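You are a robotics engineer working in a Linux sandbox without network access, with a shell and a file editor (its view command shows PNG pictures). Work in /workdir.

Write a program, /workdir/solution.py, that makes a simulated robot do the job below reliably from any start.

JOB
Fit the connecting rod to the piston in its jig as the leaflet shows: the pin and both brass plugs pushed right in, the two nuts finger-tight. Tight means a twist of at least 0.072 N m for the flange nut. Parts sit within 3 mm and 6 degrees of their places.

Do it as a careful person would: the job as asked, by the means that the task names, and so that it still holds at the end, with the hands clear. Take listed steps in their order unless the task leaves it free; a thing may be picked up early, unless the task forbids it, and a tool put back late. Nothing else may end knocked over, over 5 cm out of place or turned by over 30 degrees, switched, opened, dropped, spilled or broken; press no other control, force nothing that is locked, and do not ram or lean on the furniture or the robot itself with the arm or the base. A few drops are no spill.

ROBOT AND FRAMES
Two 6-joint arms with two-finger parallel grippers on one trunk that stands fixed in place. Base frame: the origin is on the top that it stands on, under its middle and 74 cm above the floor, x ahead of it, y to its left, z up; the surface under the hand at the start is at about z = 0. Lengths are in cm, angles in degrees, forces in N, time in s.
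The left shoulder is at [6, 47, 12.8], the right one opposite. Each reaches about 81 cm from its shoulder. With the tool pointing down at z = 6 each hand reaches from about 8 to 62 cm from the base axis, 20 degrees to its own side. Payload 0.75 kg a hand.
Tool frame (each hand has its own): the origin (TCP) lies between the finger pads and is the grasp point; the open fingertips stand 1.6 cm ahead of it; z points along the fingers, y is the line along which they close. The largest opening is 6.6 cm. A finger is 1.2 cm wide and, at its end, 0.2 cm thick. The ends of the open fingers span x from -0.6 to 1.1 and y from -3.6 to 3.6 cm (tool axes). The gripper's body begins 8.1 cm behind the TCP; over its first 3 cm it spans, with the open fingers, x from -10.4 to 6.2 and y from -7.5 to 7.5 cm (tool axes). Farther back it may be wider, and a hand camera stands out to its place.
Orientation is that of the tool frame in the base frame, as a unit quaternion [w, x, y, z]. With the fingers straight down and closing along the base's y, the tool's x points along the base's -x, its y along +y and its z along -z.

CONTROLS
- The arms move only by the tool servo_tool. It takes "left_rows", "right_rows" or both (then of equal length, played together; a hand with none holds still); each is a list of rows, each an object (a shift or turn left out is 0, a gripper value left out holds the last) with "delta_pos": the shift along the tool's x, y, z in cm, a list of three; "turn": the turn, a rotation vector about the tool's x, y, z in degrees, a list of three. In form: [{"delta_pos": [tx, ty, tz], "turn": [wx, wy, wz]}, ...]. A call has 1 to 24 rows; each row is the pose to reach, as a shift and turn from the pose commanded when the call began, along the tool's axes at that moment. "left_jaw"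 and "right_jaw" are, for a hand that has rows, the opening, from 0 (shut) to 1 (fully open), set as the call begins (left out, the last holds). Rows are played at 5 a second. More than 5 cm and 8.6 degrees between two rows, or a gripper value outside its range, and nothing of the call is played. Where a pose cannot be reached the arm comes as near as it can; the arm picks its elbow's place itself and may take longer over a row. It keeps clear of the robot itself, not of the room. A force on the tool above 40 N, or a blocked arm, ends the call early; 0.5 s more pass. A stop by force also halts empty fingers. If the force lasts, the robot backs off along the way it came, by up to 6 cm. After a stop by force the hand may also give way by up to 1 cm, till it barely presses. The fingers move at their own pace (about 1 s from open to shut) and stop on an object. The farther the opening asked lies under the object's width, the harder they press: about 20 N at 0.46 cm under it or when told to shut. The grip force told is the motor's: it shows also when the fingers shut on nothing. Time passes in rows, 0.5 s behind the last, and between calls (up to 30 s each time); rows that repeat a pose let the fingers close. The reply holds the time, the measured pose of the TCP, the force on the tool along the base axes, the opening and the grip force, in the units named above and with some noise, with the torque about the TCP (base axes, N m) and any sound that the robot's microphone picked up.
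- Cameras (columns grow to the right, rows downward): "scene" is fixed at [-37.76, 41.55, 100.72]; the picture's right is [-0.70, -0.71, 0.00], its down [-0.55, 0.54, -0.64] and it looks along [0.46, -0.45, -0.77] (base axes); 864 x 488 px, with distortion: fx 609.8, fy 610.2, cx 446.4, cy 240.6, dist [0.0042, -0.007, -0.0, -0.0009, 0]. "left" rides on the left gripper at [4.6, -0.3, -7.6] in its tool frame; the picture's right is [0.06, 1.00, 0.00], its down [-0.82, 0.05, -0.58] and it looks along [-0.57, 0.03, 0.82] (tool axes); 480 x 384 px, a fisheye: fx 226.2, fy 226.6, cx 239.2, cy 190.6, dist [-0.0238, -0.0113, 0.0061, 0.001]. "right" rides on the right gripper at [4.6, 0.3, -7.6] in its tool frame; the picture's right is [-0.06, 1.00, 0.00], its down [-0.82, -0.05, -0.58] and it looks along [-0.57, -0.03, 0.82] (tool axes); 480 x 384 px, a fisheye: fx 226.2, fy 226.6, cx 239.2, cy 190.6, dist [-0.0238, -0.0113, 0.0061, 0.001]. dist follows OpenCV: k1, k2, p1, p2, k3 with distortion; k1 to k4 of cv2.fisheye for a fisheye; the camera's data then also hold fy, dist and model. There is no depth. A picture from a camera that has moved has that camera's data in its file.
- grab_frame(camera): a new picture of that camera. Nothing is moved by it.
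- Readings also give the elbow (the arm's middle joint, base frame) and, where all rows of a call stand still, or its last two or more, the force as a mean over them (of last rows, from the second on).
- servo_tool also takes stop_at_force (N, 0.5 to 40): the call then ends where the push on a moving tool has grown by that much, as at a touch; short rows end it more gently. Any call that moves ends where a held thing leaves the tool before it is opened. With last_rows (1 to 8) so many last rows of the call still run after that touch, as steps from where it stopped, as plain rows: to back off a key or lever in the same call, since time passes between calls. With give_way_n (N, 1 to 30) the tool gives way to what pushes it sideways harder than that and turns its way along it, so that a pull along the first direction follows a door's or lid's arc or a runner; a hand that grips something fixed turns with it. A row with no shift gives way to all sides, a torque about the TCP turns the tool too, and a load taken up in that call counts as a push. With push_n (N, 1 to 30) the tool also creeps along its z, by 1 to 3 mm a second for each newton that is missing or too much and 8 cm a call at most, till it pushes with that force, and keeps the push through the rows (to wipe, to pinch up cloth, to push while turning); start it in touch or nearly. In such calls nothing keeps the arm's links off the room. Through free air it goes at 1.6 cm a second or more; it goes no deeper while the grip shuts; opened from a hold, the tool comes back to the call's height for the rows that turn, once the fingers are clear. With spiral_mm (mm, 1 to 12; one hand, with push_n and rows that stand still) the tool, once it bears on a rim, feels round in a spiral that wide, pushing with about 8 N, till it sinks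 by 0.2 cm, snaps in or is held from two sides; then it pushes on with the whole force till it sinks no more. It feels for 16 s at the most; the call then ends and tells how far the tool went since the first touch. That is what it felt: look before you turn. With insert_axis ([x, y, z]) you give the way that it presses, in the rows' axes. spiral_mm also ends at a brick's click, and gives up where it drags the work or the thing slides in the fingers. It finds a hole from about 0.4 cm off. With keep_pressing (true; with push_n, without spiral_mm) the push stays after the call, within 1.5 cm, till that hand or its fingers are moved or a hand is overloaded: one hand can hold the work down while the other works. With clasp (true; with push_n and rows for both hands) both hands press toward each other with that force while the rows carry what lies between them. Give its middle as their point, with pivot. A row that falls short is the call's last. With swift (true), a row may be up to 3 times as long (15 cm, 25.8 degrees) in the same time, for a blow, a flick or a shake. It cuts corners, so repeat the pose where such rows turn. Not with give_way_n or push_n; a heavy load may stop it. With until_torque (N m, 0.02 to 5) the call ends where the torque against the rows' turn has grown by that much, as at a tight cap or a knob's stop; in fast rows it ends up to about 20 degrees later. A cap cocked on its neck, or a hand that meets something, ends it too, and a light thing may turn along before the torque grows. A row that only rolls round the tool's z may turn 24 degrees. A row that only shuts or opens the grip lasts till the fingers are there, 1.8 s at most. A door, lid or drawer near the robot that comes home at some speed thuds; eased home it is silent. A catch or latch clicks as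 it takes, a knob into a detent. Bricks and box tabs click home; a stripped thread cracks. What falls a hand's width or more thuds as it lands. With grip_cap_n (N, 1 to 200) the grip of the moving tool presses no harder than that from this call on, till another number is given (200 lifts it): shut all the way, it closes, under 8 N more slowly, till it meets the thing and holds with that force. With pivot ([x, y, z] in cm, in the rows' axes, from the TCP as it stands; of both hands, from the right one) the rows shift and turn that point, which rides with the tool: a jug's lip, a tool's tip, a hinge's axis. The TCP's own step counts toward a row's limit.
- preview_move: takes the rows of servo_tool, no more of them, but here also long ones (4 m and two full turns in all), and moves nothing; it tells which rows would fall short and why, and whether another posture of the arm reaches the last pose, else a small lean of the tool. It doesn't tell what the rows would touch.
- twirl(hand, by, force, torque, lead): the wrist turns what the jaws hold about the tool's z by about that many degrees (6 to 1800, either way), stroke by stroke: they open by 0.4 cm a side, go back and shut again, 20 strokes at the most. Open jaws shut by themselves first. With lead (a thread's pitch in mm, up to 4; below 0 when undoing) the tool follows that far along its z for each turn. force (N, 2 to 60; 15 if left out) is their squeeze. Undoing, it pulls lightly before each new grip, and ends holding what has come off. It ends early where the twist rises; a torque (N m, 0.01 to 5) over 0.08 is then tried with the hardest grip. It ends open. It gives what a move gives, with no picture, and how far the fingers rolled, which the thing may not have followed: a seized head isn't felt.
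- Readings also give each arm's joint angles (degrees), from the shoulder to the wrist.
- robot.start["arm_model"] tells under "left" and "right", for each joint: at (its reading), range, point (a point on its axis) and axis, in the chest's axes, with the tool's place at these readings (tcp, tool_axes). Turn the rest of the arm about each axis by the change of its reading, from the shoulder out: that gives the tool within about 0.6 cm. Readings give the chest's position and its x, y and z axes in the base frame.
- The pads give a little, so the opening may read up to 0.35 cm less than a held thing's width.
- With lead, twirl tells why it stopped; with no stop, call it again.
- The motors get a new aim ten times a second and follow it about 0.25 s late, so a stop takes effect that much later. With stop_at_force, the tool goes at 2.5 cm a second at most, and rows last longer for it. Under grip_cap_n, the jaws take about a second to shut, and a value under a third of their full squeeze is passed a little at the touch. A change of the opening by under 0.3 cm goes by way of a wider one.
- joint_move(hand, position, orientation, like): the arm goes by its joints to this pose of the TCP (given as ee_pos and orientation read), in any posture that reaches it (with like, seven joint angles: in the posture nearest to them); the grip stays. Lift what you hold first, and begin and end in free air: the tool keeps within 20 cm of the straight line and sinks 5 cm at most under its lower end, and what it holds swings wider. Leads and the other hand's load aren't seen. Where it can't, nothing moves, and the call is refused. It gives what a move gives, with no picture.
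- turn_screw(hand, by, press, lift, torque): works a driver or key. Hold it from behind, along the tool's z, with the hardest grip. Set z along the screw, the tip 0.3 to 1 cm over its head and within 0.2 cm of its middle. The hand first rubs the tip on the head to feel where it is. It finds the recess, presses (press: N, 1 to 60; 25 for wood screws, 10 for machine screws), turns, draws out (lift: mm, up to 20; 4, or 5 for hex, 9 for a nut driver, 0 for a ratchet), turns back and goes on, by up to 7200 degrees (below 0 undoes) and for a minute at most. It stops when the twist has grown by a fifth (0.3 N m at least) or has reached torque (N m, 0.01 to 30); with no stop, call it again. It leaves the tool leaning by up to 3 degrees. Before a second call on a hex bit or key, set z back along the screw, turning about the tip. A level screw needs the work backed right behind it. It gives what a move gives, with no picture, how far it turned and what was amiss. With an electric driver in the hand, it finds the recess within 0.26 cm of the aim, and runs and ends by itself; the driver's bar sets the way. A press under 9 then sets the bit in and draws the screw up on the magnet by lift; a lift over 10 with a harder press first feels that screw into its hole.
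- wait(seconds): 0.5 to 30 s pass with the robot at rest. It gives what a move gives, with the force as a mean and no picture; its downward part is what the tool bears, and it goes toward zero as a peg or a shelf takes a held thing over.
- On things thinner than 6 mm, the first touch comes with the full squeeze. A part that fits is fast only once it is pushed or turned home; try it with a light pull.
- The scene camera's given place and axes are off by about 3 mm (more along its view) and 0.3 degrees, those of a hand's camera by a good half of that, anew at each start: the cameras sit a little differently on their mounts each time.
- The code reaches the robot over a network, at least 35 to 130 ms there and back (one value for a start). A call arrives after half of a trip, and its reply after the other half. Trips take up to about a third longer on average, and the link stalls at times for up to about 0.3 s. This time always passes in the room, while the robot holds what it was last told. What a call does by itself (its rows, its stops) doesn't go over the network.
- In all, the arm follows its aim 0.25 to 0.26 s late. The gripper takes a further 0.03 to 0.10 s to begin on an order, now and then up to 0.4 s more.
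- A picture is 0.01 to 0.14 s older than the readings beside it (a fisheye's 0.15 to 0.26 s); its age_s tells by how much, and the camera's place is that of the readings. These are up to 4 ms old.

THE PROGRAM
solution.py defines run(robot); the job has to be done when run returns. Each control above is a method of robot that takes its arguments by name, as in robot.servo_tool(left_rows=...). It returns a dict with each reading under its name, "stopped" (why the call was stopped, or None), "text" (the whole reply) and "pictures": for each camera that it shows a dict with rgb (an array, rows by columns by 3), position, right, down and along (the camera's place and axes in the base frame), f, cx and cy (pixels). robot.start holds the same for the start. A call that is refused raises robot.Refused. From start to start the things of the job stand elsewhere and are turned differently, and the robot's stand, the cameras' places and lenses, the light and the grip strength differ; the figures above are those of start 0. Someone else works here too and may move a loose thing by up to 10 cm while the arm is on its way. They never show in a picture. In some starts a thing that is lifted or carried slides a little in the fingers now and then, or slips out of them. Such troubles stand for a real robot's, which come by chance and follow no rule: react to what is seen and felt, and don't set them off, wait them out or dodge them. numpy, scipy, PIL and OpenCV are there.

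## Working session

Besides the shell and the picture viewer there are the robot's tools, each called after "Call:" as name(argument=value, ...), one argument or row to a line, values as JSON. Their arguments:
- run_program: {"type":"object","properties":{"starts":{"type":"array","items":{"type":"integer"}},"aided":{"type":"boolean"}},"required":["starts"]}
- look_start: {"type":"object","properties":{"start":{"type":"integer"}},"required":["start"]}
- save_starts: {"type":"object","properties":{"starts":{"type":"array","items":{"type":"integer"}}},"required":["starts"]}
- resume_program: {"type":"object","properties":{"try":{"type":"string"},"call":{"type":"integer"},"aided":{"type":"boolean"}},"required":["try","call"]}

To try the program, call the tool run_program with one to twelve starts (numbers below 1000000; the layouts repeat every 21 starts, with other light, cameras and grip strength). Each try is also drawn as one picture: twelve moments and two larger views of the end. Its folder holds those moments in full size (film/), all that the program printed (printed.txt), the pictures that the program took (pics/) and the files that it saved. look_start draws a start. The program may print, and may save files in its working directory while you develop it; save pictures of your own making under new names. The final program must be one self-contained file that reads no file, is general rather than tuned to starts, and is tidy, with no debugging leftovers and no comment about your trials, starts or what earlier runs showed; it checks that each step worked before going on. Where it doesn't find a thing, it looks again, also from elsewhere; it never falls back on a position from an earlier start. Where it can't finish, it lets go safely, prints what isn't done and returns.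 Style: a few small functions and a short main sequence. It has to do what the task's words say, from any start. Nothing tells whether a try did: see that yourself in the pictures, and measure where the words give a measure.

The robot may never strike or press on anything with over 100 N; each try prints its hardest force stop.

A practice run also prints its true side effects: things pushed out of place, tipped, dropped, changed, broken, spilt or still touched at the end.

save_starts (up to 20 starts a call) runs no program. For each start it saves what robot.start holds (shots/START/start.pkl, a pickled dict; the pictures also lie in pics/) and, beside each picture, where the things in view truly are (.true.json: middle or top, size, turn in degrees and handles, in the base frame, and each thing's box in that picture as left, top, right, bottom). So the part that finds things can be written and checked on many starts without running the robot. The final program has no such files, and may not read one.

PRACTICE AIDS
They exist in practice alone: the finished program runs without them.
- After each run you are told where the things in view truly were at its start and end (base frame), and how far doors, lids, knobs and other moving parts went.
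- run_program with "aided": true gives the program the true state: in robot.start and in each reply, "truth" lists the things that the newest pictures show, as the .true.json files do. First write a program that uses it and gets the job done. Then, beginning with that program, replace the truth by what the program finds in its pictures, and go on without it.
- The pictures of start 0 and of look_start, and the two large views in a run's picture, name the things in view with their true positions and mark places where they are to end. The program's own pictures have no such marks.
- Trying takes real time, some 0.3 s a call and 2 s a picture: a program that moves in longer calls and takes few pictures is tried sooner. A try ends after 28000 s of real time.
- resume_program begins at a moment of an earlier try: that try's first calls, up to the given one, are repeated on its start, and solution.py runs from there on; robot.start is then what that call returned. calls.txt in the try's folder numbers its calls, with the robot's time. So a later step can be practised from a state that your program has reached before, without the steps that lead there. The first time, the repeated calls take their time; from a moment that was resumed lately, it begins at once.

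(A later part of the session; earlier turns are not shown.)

```bash
cd /workdir; ls; wc -l src/*.py; cat src/a_geometry.py src/b_shapes.py src/c_pictures.py
```

```text
__pycache__
an1.py
an2.py
an3.py
an4.py
asm.py
build.py
cam.py
dev.py
ed.py
fit_finger.py
fit_jig.py
fit_parts.py
geo.py
kin.py
lib0.py
offline.py
pics
prep13.py
runs
shapefit.py
sheet.py
shots
solution.py
src
start0
t1.py
t_cal.py
t_cal2.py
t_cal3.py
t_col.py
t_col2.py
t_dim.py
t_jig.py
t_map.py
t_pin.py
t_plan.py
t_rec.py
t_rec_show.py
t_spot.py
tmp
truth.pkl
v.py
   88 src/a_geometry.py
  133 src/b_shapes.py
  192 src/c_pictures.py
  146 src/d_arm.py
   53 src/e_calibration.py
  189 src/f_bench.py
   92 src/g_parts.py
  115 src/h_station.py
   65 src/i_finding.py
  187 src/j_handling.py
  137 src/k_steps.py
 1397 total
"""Fit a connecting rod to a piston in its jig. Lengths are in cm, angles in degrees."""
from contextlib import suppress
from dataclasses import dataclass
from functools import lru_cache
from itertools import product
from operator import itemgetter

import cv2
import numpy as np
from numpy.linalg import inv, norm
from scipy.optimize import least_squares
from scipy.spatial.transform import Rotation

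cv2.setNumThreads(1)
RANK = itemgetter(0)


def note(*words):
    pass


class Trouble(Exception):
    """A step did not go as planned."""


class Lost(Exception):
    """The job cannot be finished."""


# ---------------------------------------------------------------- poses

def axis_turn(axis, angle):
    c, s = np.cos(np.radians(angle)), np.sin(np.radians(angle))
    j, k = (axis + 1) % 3, (axis + 2) % 3
    T = np.eye(4)
    T[j, j], T[k, k], T[k, j], T[j, k] = c, c, s, -s
    return T


def Rx(angle):
    return axis_turn(0, angle)


def Ry(angle):
    return axis_turn(1, angle)


def Rz(angle):
    return axis_turn(2, angle)


def at(x=0.0, y=0.0, z=0.0):
    return np.array([[1.0, 0, 0, x], [0, 1, 0, y], [0, 0, 1, z], [0, 0, 0, 1]])


def pose(six):
    """The pose given by a shift and a rotation vector."""
    T = at(*six[:3])
    T[:3, :3] = cv2.Rodrigues(np.radians(np.asarray(six[3:], float)))[0]
    return T


def six(T):
    return np.r_[T[:3, 3], np.degrees(Rotation.from_matrix(T[:3, :3]).as_rotvec())]


def apply(T, points):
    return np.asarray(points, float) @ T[:3, :3].T + T[:3, 3]


def unit(v):
    return v / (norm(v, axis=-1, keepdims=True) + 1e-12)


def heading(v):
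    return np.degrees(np.arctan2(v[1], v[0]))


def line(start, end, step=3.0):
    """Poses along the straight way from start to end."""
    d = six(inv(start) @ end)
    count = int(max(norm(d[:3]) / step, norm(d[3:]) / 7)) + 1
    return [start @ pose(d * (i + 1) / count) for i in range(count)]


DOWN = Ry(180)


# ---------------------------------------------------------------- shapes of the things

def loft(loops, ends=True):
    """Triangles through closed loops, counter-clockwise about the way they advance."""
    loops = np.asarray(loops, float)
    k, m, _ = loops.shape
    corners = np.vstack([loops.reshape(-1, 3), loops[0].mean(0), loops[-1].mean(0)])
    faces = []
    for a in range(m):
        b = (a + 1) % m
        for i in range(0, (k - 1) * m, m):
            faces += [(i + a, i + b, i + m + b), (i + a, i + m + b, i + m + a)]
        if ends:
            faces += [(k * m, b, a), (k * m + 1, k * m - m + a, k * m - m + b)]
    return corners[np.array(faces)]


def circle(radius, z=0.0, sides=24):
    a = np.arange(sides) * 2 * np.pi / sides
    return np.c_[radius * np.cos(a), radius * np.sin(a), np.full(sides, z)]


def lathe(profile, sides=24, ends=True):
    return loft([circle(r, z, sides) for r, z in profile], ends)


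def tube(inner, outer, z0, z1):
    return lathe([(inner, z0), (outer, z0), (outer, z1), (inner, z1), (inner, z0)], ends=False)


def prism(outline, z0, z1):
    return loft([np.c_[outline, np.full(len(outline), z)] for z in (z0, z1)])


def taper(*levels):
    """A solid through rectangles, each given as (x0, x1, y0, y1, z)."""
    return loft([[(a, c, z), (b, c, z), (b, d, z), (a, d, z)] for a, b, c, d, z in levels])


def box(x0, x1, y0, y1, z0, z1):
    return taper((x0, x1, y0, y1, z0), (x0, x1, y0, y1, z1))


def plate(half_x, half_y, height, corner=0.6):
    a = np.radians([q * 90 + k * 22.5 for q in range(4) for k in range(5)])
    centres = np.repeat([(1, 1), (-1, 1), (-1, -1), (1, -1)], 5, 0) * [half_x - corner, half_y - corner]
    return prism(centres + corner * np.c_[np.cos(a), np.sin(a)], 0, height)


def arc(inner, outer, z0, z1, start, end):
    section = [(inner, 0, z0), (inner, 0, z1), (outer, 0, z1), (outer, 0, z0)]
    return loft([apply(Rz(a), section) for a in np.linspace(start, end, 13)])


def saddle(half, ys, lows, highs):
    return loft([[(-half, y, a), (-half, y, b), (half, y, b), (half, y, a)] for y, a, b in zip(ys, lows, highs)])


def moved(T, solids):
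    return [apply(T, solid) for solid in solids]


def paired(*solids):
    return [*solids, *moved(Rz(180), solids)]


def posts(foot, top):
    """Two posts with the pockets that take the ears of the rod."""
    return paired(box(-0.7, 0.7, 3.16, 4.3, foot, top - 2), box(-1.49, 1.49, 3.07, 4.31, top - 2, top - 1.2),
                  box(-1.49, 1.49, 3.55, 4.31, top - 1.2, top), box(1.25, 1.49, 3.07, 3.55, top - 1.2, top),
                  box(-1.49, -1.25, 3.07, 3.55, top - 1.2, top))


class Shape:
    """Solids, with sample points on the edges that a picture may show."""

    def __init__(self, solids, step=0.25):
        self.solids, self.faces = solids, np.vstack(solids)
        rows = []
        for solid in solids:
            normals = unit(np.cross(solid[:, 1] - solid[:, 0], solid[:, 2] - solid[:, 0]))
            unpaired = {}
            for face, normal in zip(solid.round(5), normals):
                for a, b in zip(face, np.roll(face, -1, 0)):
                    other = unpaired.pop((*b, *a), None)
                    if other is None:
                        unpaired[(*a, *b)] = normal
                    elif normal @ other < 0.9995:
                        n = int(norm(b - a) / step) + 1
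                        rows += [(a + (b - a) * (i + 0.5) / n, (b - a) / n, normal, other) for i in range(n)]
        self.points, self.along, self.left, self.right = np.moveaxis(np.array(rows), 1, 0)
        self.sharp = (self.left * self.right).sum(1) < 0.75


def spindle(*profile, ends=True):
    """The shape of a part that is turned about x."""
    return Shape(moved(Ry(90), [lathe(profile, ends=ends)]), 0.2)


def jig_solids():
    """The jig with the piston: x runs along the pin, the origin is on the bench."""
    y = np.linspace(-1.4, 1.4, 5)
    boss = prism([*zip(np.sqrt(2.9 ** 2 - y * y), y), (1.04, 1.4), (1.04, -1.4)], 5.8, 8.7)
    bolts = [apply(at(5.5, side), lathe([(0.69, 1), (0.69, 1.69)], 12)) for side in (5.5, -5.5)]
    return [plate(6.6, 6.6, 1), lathe([(3.39, 1), (3.39, 5.8)], 32), *posts(1, 16.3),
            *paired(boss, arc(2.55, 2.9, 5.8, 9.4, 28.9, 151.1), *bolts)]


def rod_solids():
    """The origin is the centre of the big end, the studs point along z."""
    a = np.linspace(np.pi, 0, 13)
    big_end = saddle(0.95, [-3.5, *1.55 * np.cos(a), 3.5], np.full(15, -2.1), [0, *-1.55 * np.sin(a), 0])
    shank = taper(*[(-0.45, 0.45, -w, w, z) for w, z in ((0.57, -9), (0.73, -3.7), (1.35, -2.1))])
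    return [big_end, shank, apply(at(z=-10) @ Ry(90), tube(0.81, 1.23, -0.83, 0.83)),
            *paired(apply(at(y=2.55), lathe([(0.35, 0), (0.35, 3.3)], 16)))]


def cap_solids():
    a = np.linspace(np.pi, 0, 13)
    y = np.r_[-1.82, 1.45 * np.cos(a), 1.82]
    return [saddle(0.85, y, np.r_[0, 1.45 * np.sin(a), 0], 2.27 - 0.09 * y * y),
            *paired(box(-0.92, 0.92, 1.82, 3.5, 0, 2.25), apply(at(y=2.55), lathe([(0.46, -0.01), (0.46, 2.26)], 12)))]


def finger_solids(gap):
    return paired(apply(at(y=gap / 2), taper((-1.5, 1.5, 0, 3.4, -7.3), (-2.9, 2.7, 0.5, 3.1, -5.3),
                                             (-2.17, 1.92, 0.4, 2.63, -4), (-0.17, 0.8, 0, 0.22, 1.6))))


JIG = Shape(jig_solids(), 0.4)
HOLDER = Shape(moved(at(z=-13), [plate(4.5, 4.8, 1.12), *posts(1.12, 12.1)]), 0.35)


# ---------------------------------------------------------------- pictures

SWEEP = 32


class Picture:
    """A hand camera's picture. Its place follows the arm's calibration as that improves."""

    def __init__(self, data, arm):
        self.rgb, self.arm, self.joints, self.gap = data["rgb"], arm, arm.joints, arm.gap
        self.focal, self.centre = np.array([data["f"], data["fy"]]), np.array([data["cx"], data["cy"]])
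        self.lens = [*data["dist"][::-1], 1]

    @property
    def tool(self):
        return self.arm.tool_at(self.joints)

    @property
    def camera(self):
        return self.tool @ self.arm.mount

    def project(self, X):
        """The pixels of points given in the camera's frame."""
        r = np.hypot(X[..., :1], X[..., 1:2]) + 1e-9
        angle = np.arctan2(r, X[..., 2:])
        return self.centre + self.focal * X[..., :2] * angle * np.polyval(self.lens, angle ** 2) / r

    def pixels(self, points):
        return self.project(apply(inv(self.camera), points))

    def inside(self, pixels):
        return (abs(pixels - self.centre) < [232, 184]).all(-1) & (norm(pixels - self.centre, axis=-1) < 232)

    def outline(self, shape, T, others=()):
        """The visible edge points of a shape at T: their indices, pixels, normals and lengths."""
        to_camera = inv(self.camera)
        X, eye = apply(to_camera @ T, shape.points), (inv(T) @ self.camera)[:3, 3] - shape.points
        left, right, pixels = (shape.left * eye).sum(1) > 0, (shape.right * eye).sum(1) > 0, self.project(X)
        i = np.flatnonzero(((left != right) | (left & shape.sharp)) & self.inside(pixels))
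        screens = [apply(to_camera @ T, shape.faces), *moved(inv(self.arm.mount), finger_solids(self.gap)),
                   *moved(to_camera, others)]
        i = i[~hidden(X[i], np.vstack(screens))]
        step = 100 * (self.project(X[i] + 0.01 * shape.along[i] @ (to_camera @ T)[:3, :3].T) - pixels[i])
        return i, pixels[i], unit(step)[:, ::-1] * [-1, 1], np.minimum(norm(step, axis=1), 4)

    def silhouette(self, shape, T):
        mask = np.zeros(self.rgb.shape[:2], np.uint8)
        for corners in np.round(16 * self.pixels(apply(T, shape.faces))).astype(np.int32):
            cv2.fillConvexPoly(mask, corners, 1, shift=4)
        return mask

    @lru_cache(maxsize=4)
    def tones(self):
        """Redness, blueness and brightness against those of the green bench; NaN where the fingers are."""
        clear = cv2.circle(np.zeros(self.rgb.shape[:2], np.uint8), self.centre.astype(int), 226, 1, -1)
        for solid in moved(inv(self.arm.mount), finger_solids(self.gap)):
            rim = np.linspace(solid, np.roll(solid, 1, 1), 5).reshape(-1, 3)
            cv2.fillConvexPoly(clear, cv2.convexHull(self.project(rim).astype(np.int32)), 0)
        red, green, blue = cv2.split(np.log(cv2.GaussianBlur(self.rgb.astype(np.float32), (0, 0), 0.7) + 4))
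        tones = np.dstack([red - green, blue - green, green])
        tones[cv2.erode(clear, np.ones((3, 3))) == 0] = np.nan
        bench = tones[(tones[..., 0] + tones[..., 1] < -0.2) & (green > 3.7)]
        return tones - np.median(bench, 0) if len(bench) else tones

    def sample(self, image, points):
        """The values of an image of this picture's size at rows of points."""
        return cv2.remap(image, np.float32(self.pixels(points)), None, cv2.INTER_NEAREST, borderValue=[np.nan] * 3)

    @lru_cache(maxsize=4)
    def gradients(self):
        smooth = cv2.GaussianBlur(self.rgb.astype(np.float32), (0, 0), 0.6)
        return cv2.Sobel(smooth, -1, 1, 0, scale=1 / 8), cv2.Sobel(smooth, -1, 0, 1, scale=1 / 8)

    def edges_near(self, pixels, normals, reach):
        """The nearest strong edge along each normal, and the trust in it (0 to 1)."""
        offsets = np.arange(-reach - 0.5, reach + 0.6, 0.5)
        spots = (pixels[:, None] + offsets[:, None] * normals[:, None]).astype(np.float32)
        gx, gy = (cv2.remap(g, spots, None, cv2.INTER_CUBIC) for g in self.gradients())
        nx, ny = normals.T[:, :, None, None]
        g = np.maximum(norm(gx * nx + gy * ny, axis=2) - 0.7 * norm(gy * nx - gx * ny, axis=2), 0)
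        peak = (g[:, 1:-1] > g[:, :-2]) & (g[:, 1:-1] >= g[:, 2:]) & (g[:, 1:-1] > 1.5)
        j = (peak * np.sqrt(g[:, 1:-1]) * np.exp(-(offsets[1:-1] / reach) ** 2)).argmax(1)
        rows = np.arange(len(j))
        a, b, c, found = g[rows, j], g[rows, j + 1], g[rows, j + 2], peak[rows, j]
        shift = offsets[j + 1] + found * 0.25 * (a - c) / np.minimum(a - 2 * b + c, -1e-6)
        return pixels + shift[:, None] * normals, found * b / (b + 5)

    @lru_cache(maxsize=3)
    def edge_fields(self):
        """The strength of edges (0 to 1) across each of eight directions."""
        gx, gy = self.gradients()
        strengths = [np.maximum(norm(gx * c + gy * s, axis=2) - norm(gy * c - gx * s, axis=2), 0)
                     for c, s, _ in np.float32(circle(1, sides=16)[:8])]
        return [np.pad(cv2.GaussianBlur(g / (g + 5), (0, 0), 1), SWEEP) for g in strengths]

    def votes(self, shape, T, shifts, others):
        """How much of a shape's outline meets edges after each of some shifts, and how long that outline is."""
        _, pixels, normals, lengths = self.outline(shape, T, others)
        directions = np.round(np.arctan2(normals[:, 1], normals[:, 0]) * 8 / np.pi).astype(int) % 8
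        fields, size = self.edge_fields(), 2 * SWEEP + 1
        votes = np.zeros((size, size), np.float32)
        for k, (u, v), length in zip(directions, pixels.round().astype(int), np.float32(lengths)):
            votes += length * fields[k][v:v + size, u:u + size]
        middle = apply(T, shape.points.mean(0))
        u, v = np.clip(self.pixels(middle + shifts) - self.pixels(middle), -SWEEP, SWEEP).round().astype(int).T
        return votes[v + SWEEP, u + SWEEP], lengths.sum()


def hidden(X, faces):
    """Which points lie behind a triangle, all in a camera's frame."""
    a, b, c = np.moveaxis(faces, 1, 0)
    normal = np.cross(b - a, c - a)
    depth = (normal * a).sum(1)
    a, b, c, normal, depth = (v[depth < -1e-9] for v in (a, b, c, normal, depth))
    X = X - 0.06 * unit(X)
    return ((X @ np.cross(a, b).T <= 0) & (X @ np.cross(b, c).T <= 0) & (X @ np.cross(c, a).T <= 0)
            & (X @ normal.T < depth)).any(1)


def search(pictures, shape, poses, shifts, others=()):
    """Each pose, shifted to where the shape's outline best meets the pictures' edges; the best come first."""
    results = []
    for T in poses:
        votes, lengths = zip(*[picture.votes(shape, T, shifts, others) for picture in pictures])
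        scores = sum(votes) / (sum(lengths) + 30)
        results.append((scores.max(), at(*shifts[scores.argmax()]) @ T))
    return [T for _, T in sorted(results, key=RANK, reverse=True)]


def robust_step(residuals, x, spread, scale):
    """Refine x against pixel residuals and a prior about zero; also gives the information on x."""
    r = residuals(x)
    J = np.array([residuals(x + d) - r for d in 1e-4 * np.eye(len(x))]).T / 1e-4
    prior, step = np.diag(1 / np.square(spread)), np.zeros(len(x))
    for _ in range(6):
        weighted = J.T / (1 + ((r + J @ step) / scale) ** 2)
        step = -np.linalg.solve(weighted @ J + prior, weighted @ r + prior @ x)
    return x + step, weighted @ J


def fit(pictures, shape, T, spread, reaches=(6, 4, 3, 2, 2), others=(), axes=None):
    """Lay a shape's outline on the pictures' edges, starting at T and free by spread along its own or given axes.

    Gives the pose, how well the outline is borne out (0 to 1) and the information on the pose.
    """
    frame = T.copy()
    frame[:3, :3] = (T if axes is None else axes)[:3, :3]
    rest = inv(frame) @ T
    x, score, information = np.zeros(6), 0, np.zeros((6, 6))
    for reach in reaches:
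        matches, support, total = [], 0, 30
        for picture in pictures:
            i, pixels, normals, lengths = picture.outline(shape, frame @ pose(x) @ rest, others)
            if len(i):
                found, trust = picture.edges_near(pixels, normals, reach)
                weights = normals * np.sqrt(lengths * trust / 2)[:, None]
                matches.append((picture, inv(picture.camera) @ frame, apply(rest, shape.points[i]), found, weights))
                support += lengths * trust @ np.exp(-((found - pixels) ** 2).sum(1) / 1.5)
                total += lengths.sum()
        if not matches:
            break
        score = support / total
        x, information = robust_step(lambda x: np.concatenate([
            ((picture.project(apply(seen @ pose(x), points)) - found) * weights).sum(1)
            for picture, seen, points, found, weights in matches]), x, spread, reach / 5)
    return frame @ pose(x) @ rest, score, information


def find_mount(pictures):
    """Where the camera really sits on the hand, from the outline of the open fingers."""
    first = pictures[0]
    corners = np.array([[-2.17, 0.55, -4], [-0.17, 0, 1.6], [0.8, 0, 1.6], [0.8, 0.22, 1.6], [1.92, 2.63, -4]])
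    corners[:, 1] += np.mean([picture.gap for picture in pictures]) / 2
    runs = [(0, np.linspace(0.02, 0.95, 24)), (1, np.linspace(0.15, 0.85, 10)), (3, np.linspace(0.03, 0.6, 16))]
    points = np.array([[corners[i] + (corners[i + 1] - corners[i]) * (t + dt) for i, ts in runs for t in ts]
                       for dt in (0, 0.001)])
    points = np.concatenate([points, points * [1, -1, 1]], 1)

    def pixels(x):
        return first.project(apply(inv(first.arm.mount @ pose(x)), points))

    x = np.zeros(6)
    for reach in (12, 8, 6, 4, 3, 2, 2):
        here, ahead = pixels(x)
        normals = unit(ahead - here)[:, ::-1] * [-1, 1]
        found, trust = map(np.array, zip(*[picture.edges_near(here, normals, reach) for picture in pictures]))
        weights = np.sqrt(trust / len(pictures))
        x, _ = robust_step(lambda x: (weights * ((pixels(x)[0] - found) * normals).sum(-1)).ravel(),
                           x, [0.15] * 3 + [0.2] * 3, reach / 4)
    return first.arm.mount @ pose(x)
```

```bash
cd /workdir; cat src/d_arm.py src/e_calibration.py
```

```text
# ---------------------------------------------------------------- arms

LOWEST, HIGHEST = np.array([-170, -100, 24, -165, 10, -170]), np.array([170, 67, 176, 165, 123, 170])
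UPPER_ARM, FOREARM, HAND, OPEN = np.hypot(6, 30), 30.0, 19.97, 6.6
RUN_UP = np.array([0.9, 1.5, 1.1, 0.8, 0.8, 0.8])
MOUNTS = {"left": pose([4.6, -0.3, -7.6, -28.05, -26.51, 83.67]), "right": pose([4.6, 0.3, -7.6, -26.87, -28.5, 90.25])}


def forward(q):
    """The tool's pose seen from the shoulder."""
    return (Rz(q[0]) @ Ry(q[1]) @ at(6, 0, 30) @ Ry(q[2] - 90) @ at(FOREARM)
            @ Rx(q[3]) @ Ry(q[4]) @ Rx(q[5]) @ at(HAND) @ Ry(90))


def inverse(T):
    """The joint angles for a tool pose seen from the shoulder; the arm is stretched if it is too far."""
    x, y, z = T[:3, 3] - HAND * T[:3, 2]
    d = np.clip(norm([x, y, z]), 2, UPPER_ARM + FOREARM - 1e-6)
    waist, rise = heading((x, y)), heading((np.hypot(x, y), z))
    upper = rise + np.degrees(np.arccos((UPPER_ARM ** 2 + d * d - FOREARM ** 2) / (2 * UPPER_ARM * d)))
    fore = rise - np.degrees(np.arccos((FOREARM ** 2 + d * d - UPPER_ARM ** 2) / (2 * FOREARM * d)))
    shoulder = heading((6, 30)) - upper
    M = Ry(fore) @ Rz(-waist) @ T @ Ry(-90)
    return np.array([waist, shoulder, 90 - fore - shoulder, heading((-M[2, 0], M[1, 0])),
                     np.degrees(np.arccos(np.clip(M[0, 0], -1, 1))), heading((M[0, 2], M[0, 1]))])


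class Arm:
    """One arm, moved in true poses: its readings are corrected by what it has seen of the jig."""

    def __init__(self, robot, name):
        self.robot, self.name, self.side = robot, name, 1 if name == "left" else -1
        self.shoulder, self.mount = at(6, 47 * self.side, 12.79), MOUNTS[name]
        self.error, self.shunned = np.zeros(12), []
        self.reply = robot.start
        self.sent = self.reading

    @property
    def reading(self):
        w, x, y, z = self.reply[self.name + "_orientation"]
        return pose([*self.reply[self.name + "_ee_pos"], *Rotation.from_quat([x, y, z, w]).as_rotvec(degrees=True)])

    @property
    def joints(self):
        return inverse(inv(self.shoulder) @ self.reading)

    @property
    def gap(self):
        return self.reply[self.name + "_gripper_width"]

    @property
    def tool(self):
        return self.tool_at(self.joints)

    def tool_at(self, q):
        return self.shoulder @ pose(self.error[6:]) @ forward(q + self.error[:6])

    def joints_for(self, T):
        return inverse(inv(self.shoulder @ pose(self.error[6:])) @ T) - self.error[:6]

    def strain(self, T):
        """How near a pose is to the arm's limits, or to a pose that has failed; infinite where it is out of reach."""
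        q = self.joints_for(T)
        slack = np.minimum(q - LOWEST, HIGHEST - q)
        if slack.min() < 0 or norm((T[:3, 3] - HAND * T[:3, 2] - self.shoulder[:3, 3])[:2]) < 13:
            return np.inf
        failures = sum(norm((T - S)[:3] * [8, 8, 8, 1]) < 2.5 for S in self.shunned)
        return (np.maximum([15, 15, 20, 15, 12, 15] - slack, 0) ** 2).sum() / 50 + 20 * failures

    @property
    def aim(self):
        """The true pose that the last command stands for."""
        return self.tool_at(inverse(inv(self.shoulder) @ self.sent))

    def play(self, steps, gap=None, **options):
        """Play shifts and turns from the last command as rows. Tells whether all were played."""
        if gap is not None:
            options[self.name + "_jaw"] = float(np.clip(gap / OPEN, 0, 1))
        options[self.name + "_rows"] = [{"delta_pos": list(d[:3]), "turn": list(d[3:])} for d in steps]
        self.reply = self.robot.servo_tool(**options)
        done = not self.reply["stopped"] and "out of reach" not in self.reply["text"]
        self.sent = self.sent @ pose(steps[-1]) if done else self.reading
        return done

    def follow(self, path, gap=None, **options):
        commands = [self.shoulder @ forward(self.joints_for(T)) for T in path]
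        return all(self.play([six(inv(self.sent) @ T) for T in commands[first:first + 24]], gap, **options)
                   for first in range(0, len(commands), 24))

    def roll(self, angle, **options):
        angles = [*np.linspace(0, angle, int(abs(angle) / 22) + 2)[1:], angle]
        return self.play([[0, 0, 0, 0, 0, float(a)] for a in angles], **options)

    def move(self, T, step=3.0, hold=1, **options):
        return self.follow(line(self.aim, T, step) + [T] * hold, **options)

    def swing(self, start, end):
        """Poses from start to end along which every joint turns evenly."""
        a, b = self.joints_for(start), self.joints_for(end)
        coarse = [self.tool_at(q) for q in np.linspace(a, b, 9)]
        steps = np.array([six(inv(A) @ B) for A, B in zip(coarse, coarse[1:])])
        count = int(8 * max(norm(steps[:, :3], axis=1).max() / 4, norm(steps[:, 3:], axis=1).max() / 8)) + 1
        return [self.tool_at(q) for q in np.linspace(a, b, count + 1)[1:]]

    def settle(self, T, point, way, tolerance=0.07, tries=5):
        """Come precisely to T, judged at a point of the tool, ready to go on along a way.

        Friction leaves each joint short of its aim, but alike after a like run-up: the miss is learned and made up for.
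        """
        aim, centre = T, at(*point)
        trend = self.joints_for(at(*way) @ T) - self.joints_for(T)
        run_up = np.clip(1.2 * trend, -5, 5) + np.sign(trend) * RUN_UP
        for attempt in range(tries):
            q = self.joints_for(aim)
            path = [self.tool_at(q - run_up * part) for part in (1, 1, 0.7, 0.4, 0.2, 0.08, 0, 0, 0)]
            self.follow(line(self.aim, path[0]) + path[1:])
            miss = six(inv(self.tool @ centre) @ T @ centre)
            shift = T[:3, :3] @ miss[:3]
            note("settle", shift, miss[3:])
            if norm(np.cross(shift, way)) < tolerance and abs(shift @ way) < 0.25 and norm(miss[3:]) < 0.8:
                return
            aim = aim @ centre @ pose(miss * (0.7 if attempt else 1)) @ inv(centre)

    def advance(self, T, point, way):
        """Go straight on, never pressing hard, till a point of the tool is as far along the way as it is at T.

        Gives the distance that is still missing.
        """
        start, origin = self.aim, apply(self.tool, point)
        distance, asked, done = (apply(T, point) - origin) @ way, 0, 0
        for _ in range(12):
            asked = min(asked + distance - done, done + 1)
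            free = self.move(at(*(asked * way)) @ start, 0.5, 2)
            done = (apply(self.tool, point) - origin) @ way
            note("advance", asked, apply(T, point) - apply(self.tool, point), self.reply[self.name + "_force"])
            if distance - done < 0.08 or asked - done > 0.7 or not free:
                break
        return distance - done

    def grip(self, gap, **options):
        self.follow([self.aim] * 3, gap, **options)

    def look(self):
        return Picture(self.robot.grab_frame(camera=self.name)["pictures"][self.name], self)


# ---------------------------------------------------------------- calibration on the jig

ARM_SPREAD = np.array([1, 1, 1, 3, 2.5, 3, 0.2, 0.2, 0.2, 0.3, 0.3, 0.3])


class Calibration:
    """The jig's place and the arms' errors, solved together from all sightings of the jig."""

    def __init__(self, arms, jig):
        self.arms, self.rough, self.jig = arms, jig, jig
        self.sightings = []

    def residuals(self, x):
        self.jig = self.rough @ at(x[0], x[1]) @ Rz(x[2])
        self.arms[0].error, self.arms[1].error = x[3:15], x[15:]
        misses = [weight @ six(inv(arm.tool_at(q) @ seen) @ self.jig) for arm, q, seen, weight in self.sightings]
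        return np.concatenate([x[3:] / np.tile(ARM_SPREAD, 2), *[m / (1 + m @ m / 25) ** 0.25 for m in misses]])

    def add(self, picture, T, score, information):
        note("sighting", score, six(T))
        turn = Rz(180 * (T[:3, 0] @ self.rough[:3, 0] < 0))
        doubt = 2 * inv(information + 1e-3 * np.eye(6)) + np.diag([0.02] * 3 + [0.05] * 3) ** 2
        weight = np.linalg.cholesky(inv(doubt)).T @ np.kron(np.eye(2), turn[:3, :3])
        if score > 0.45:
            self.sightings.append((picture.arm, picture.joints, inv(picture.tool) @ T @ turn, weight))

    def solve(self):
        if min(sum(arm is sighting[0] for sighting in self.sightings) for arm in self.arms) < 2:
            raise Trouble("the jig was not seen well enough")
        self.residuals(least_squares(self.residuals, np.zeros(27), max_nfev=15, ftol=1e-3).x)

    def refine(self, pictures):
        """Solve, fit the jig in all pictures anew from there, and solve again. Gives the jig's pose."""
        self.solve()
        self.sightings = []
        for picture in pictures:
            self.add(picture, *fit([picture], JIG, self.jig, [2, 2, 2, 4, 4, 4], (6, 4, 3, 2, 2)))
        self.solve()
        return self.jig


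def sight(pictures, shape, guesses, count, spread=(2, 2, 2, 4, 4, 4)):
    """The best fit of a large thing that stands within some centimetres of one of the guesses."""
    starts = search(pictures, shape, guesses, lattice(-4, 4, -4, 4, 0, 0, 0.12))[:count]
    return max([fit(pictures, shape, T, spread, (8, 6, 4, 3, 2, 2)) for T in starts], key=itemgetter(1))


def view(target, azimuth, elevation, distance, off_centre=25):
    """The tool pose from which the camera sees a target in the clear part of its picture."""
    camera = at(*target) @ Rz(azimuth) @ Ry(elevation) @ at(-distance)
    return camera @ Ry(90 + off_centre) @ at(-4.6, 0, 7.6)
```

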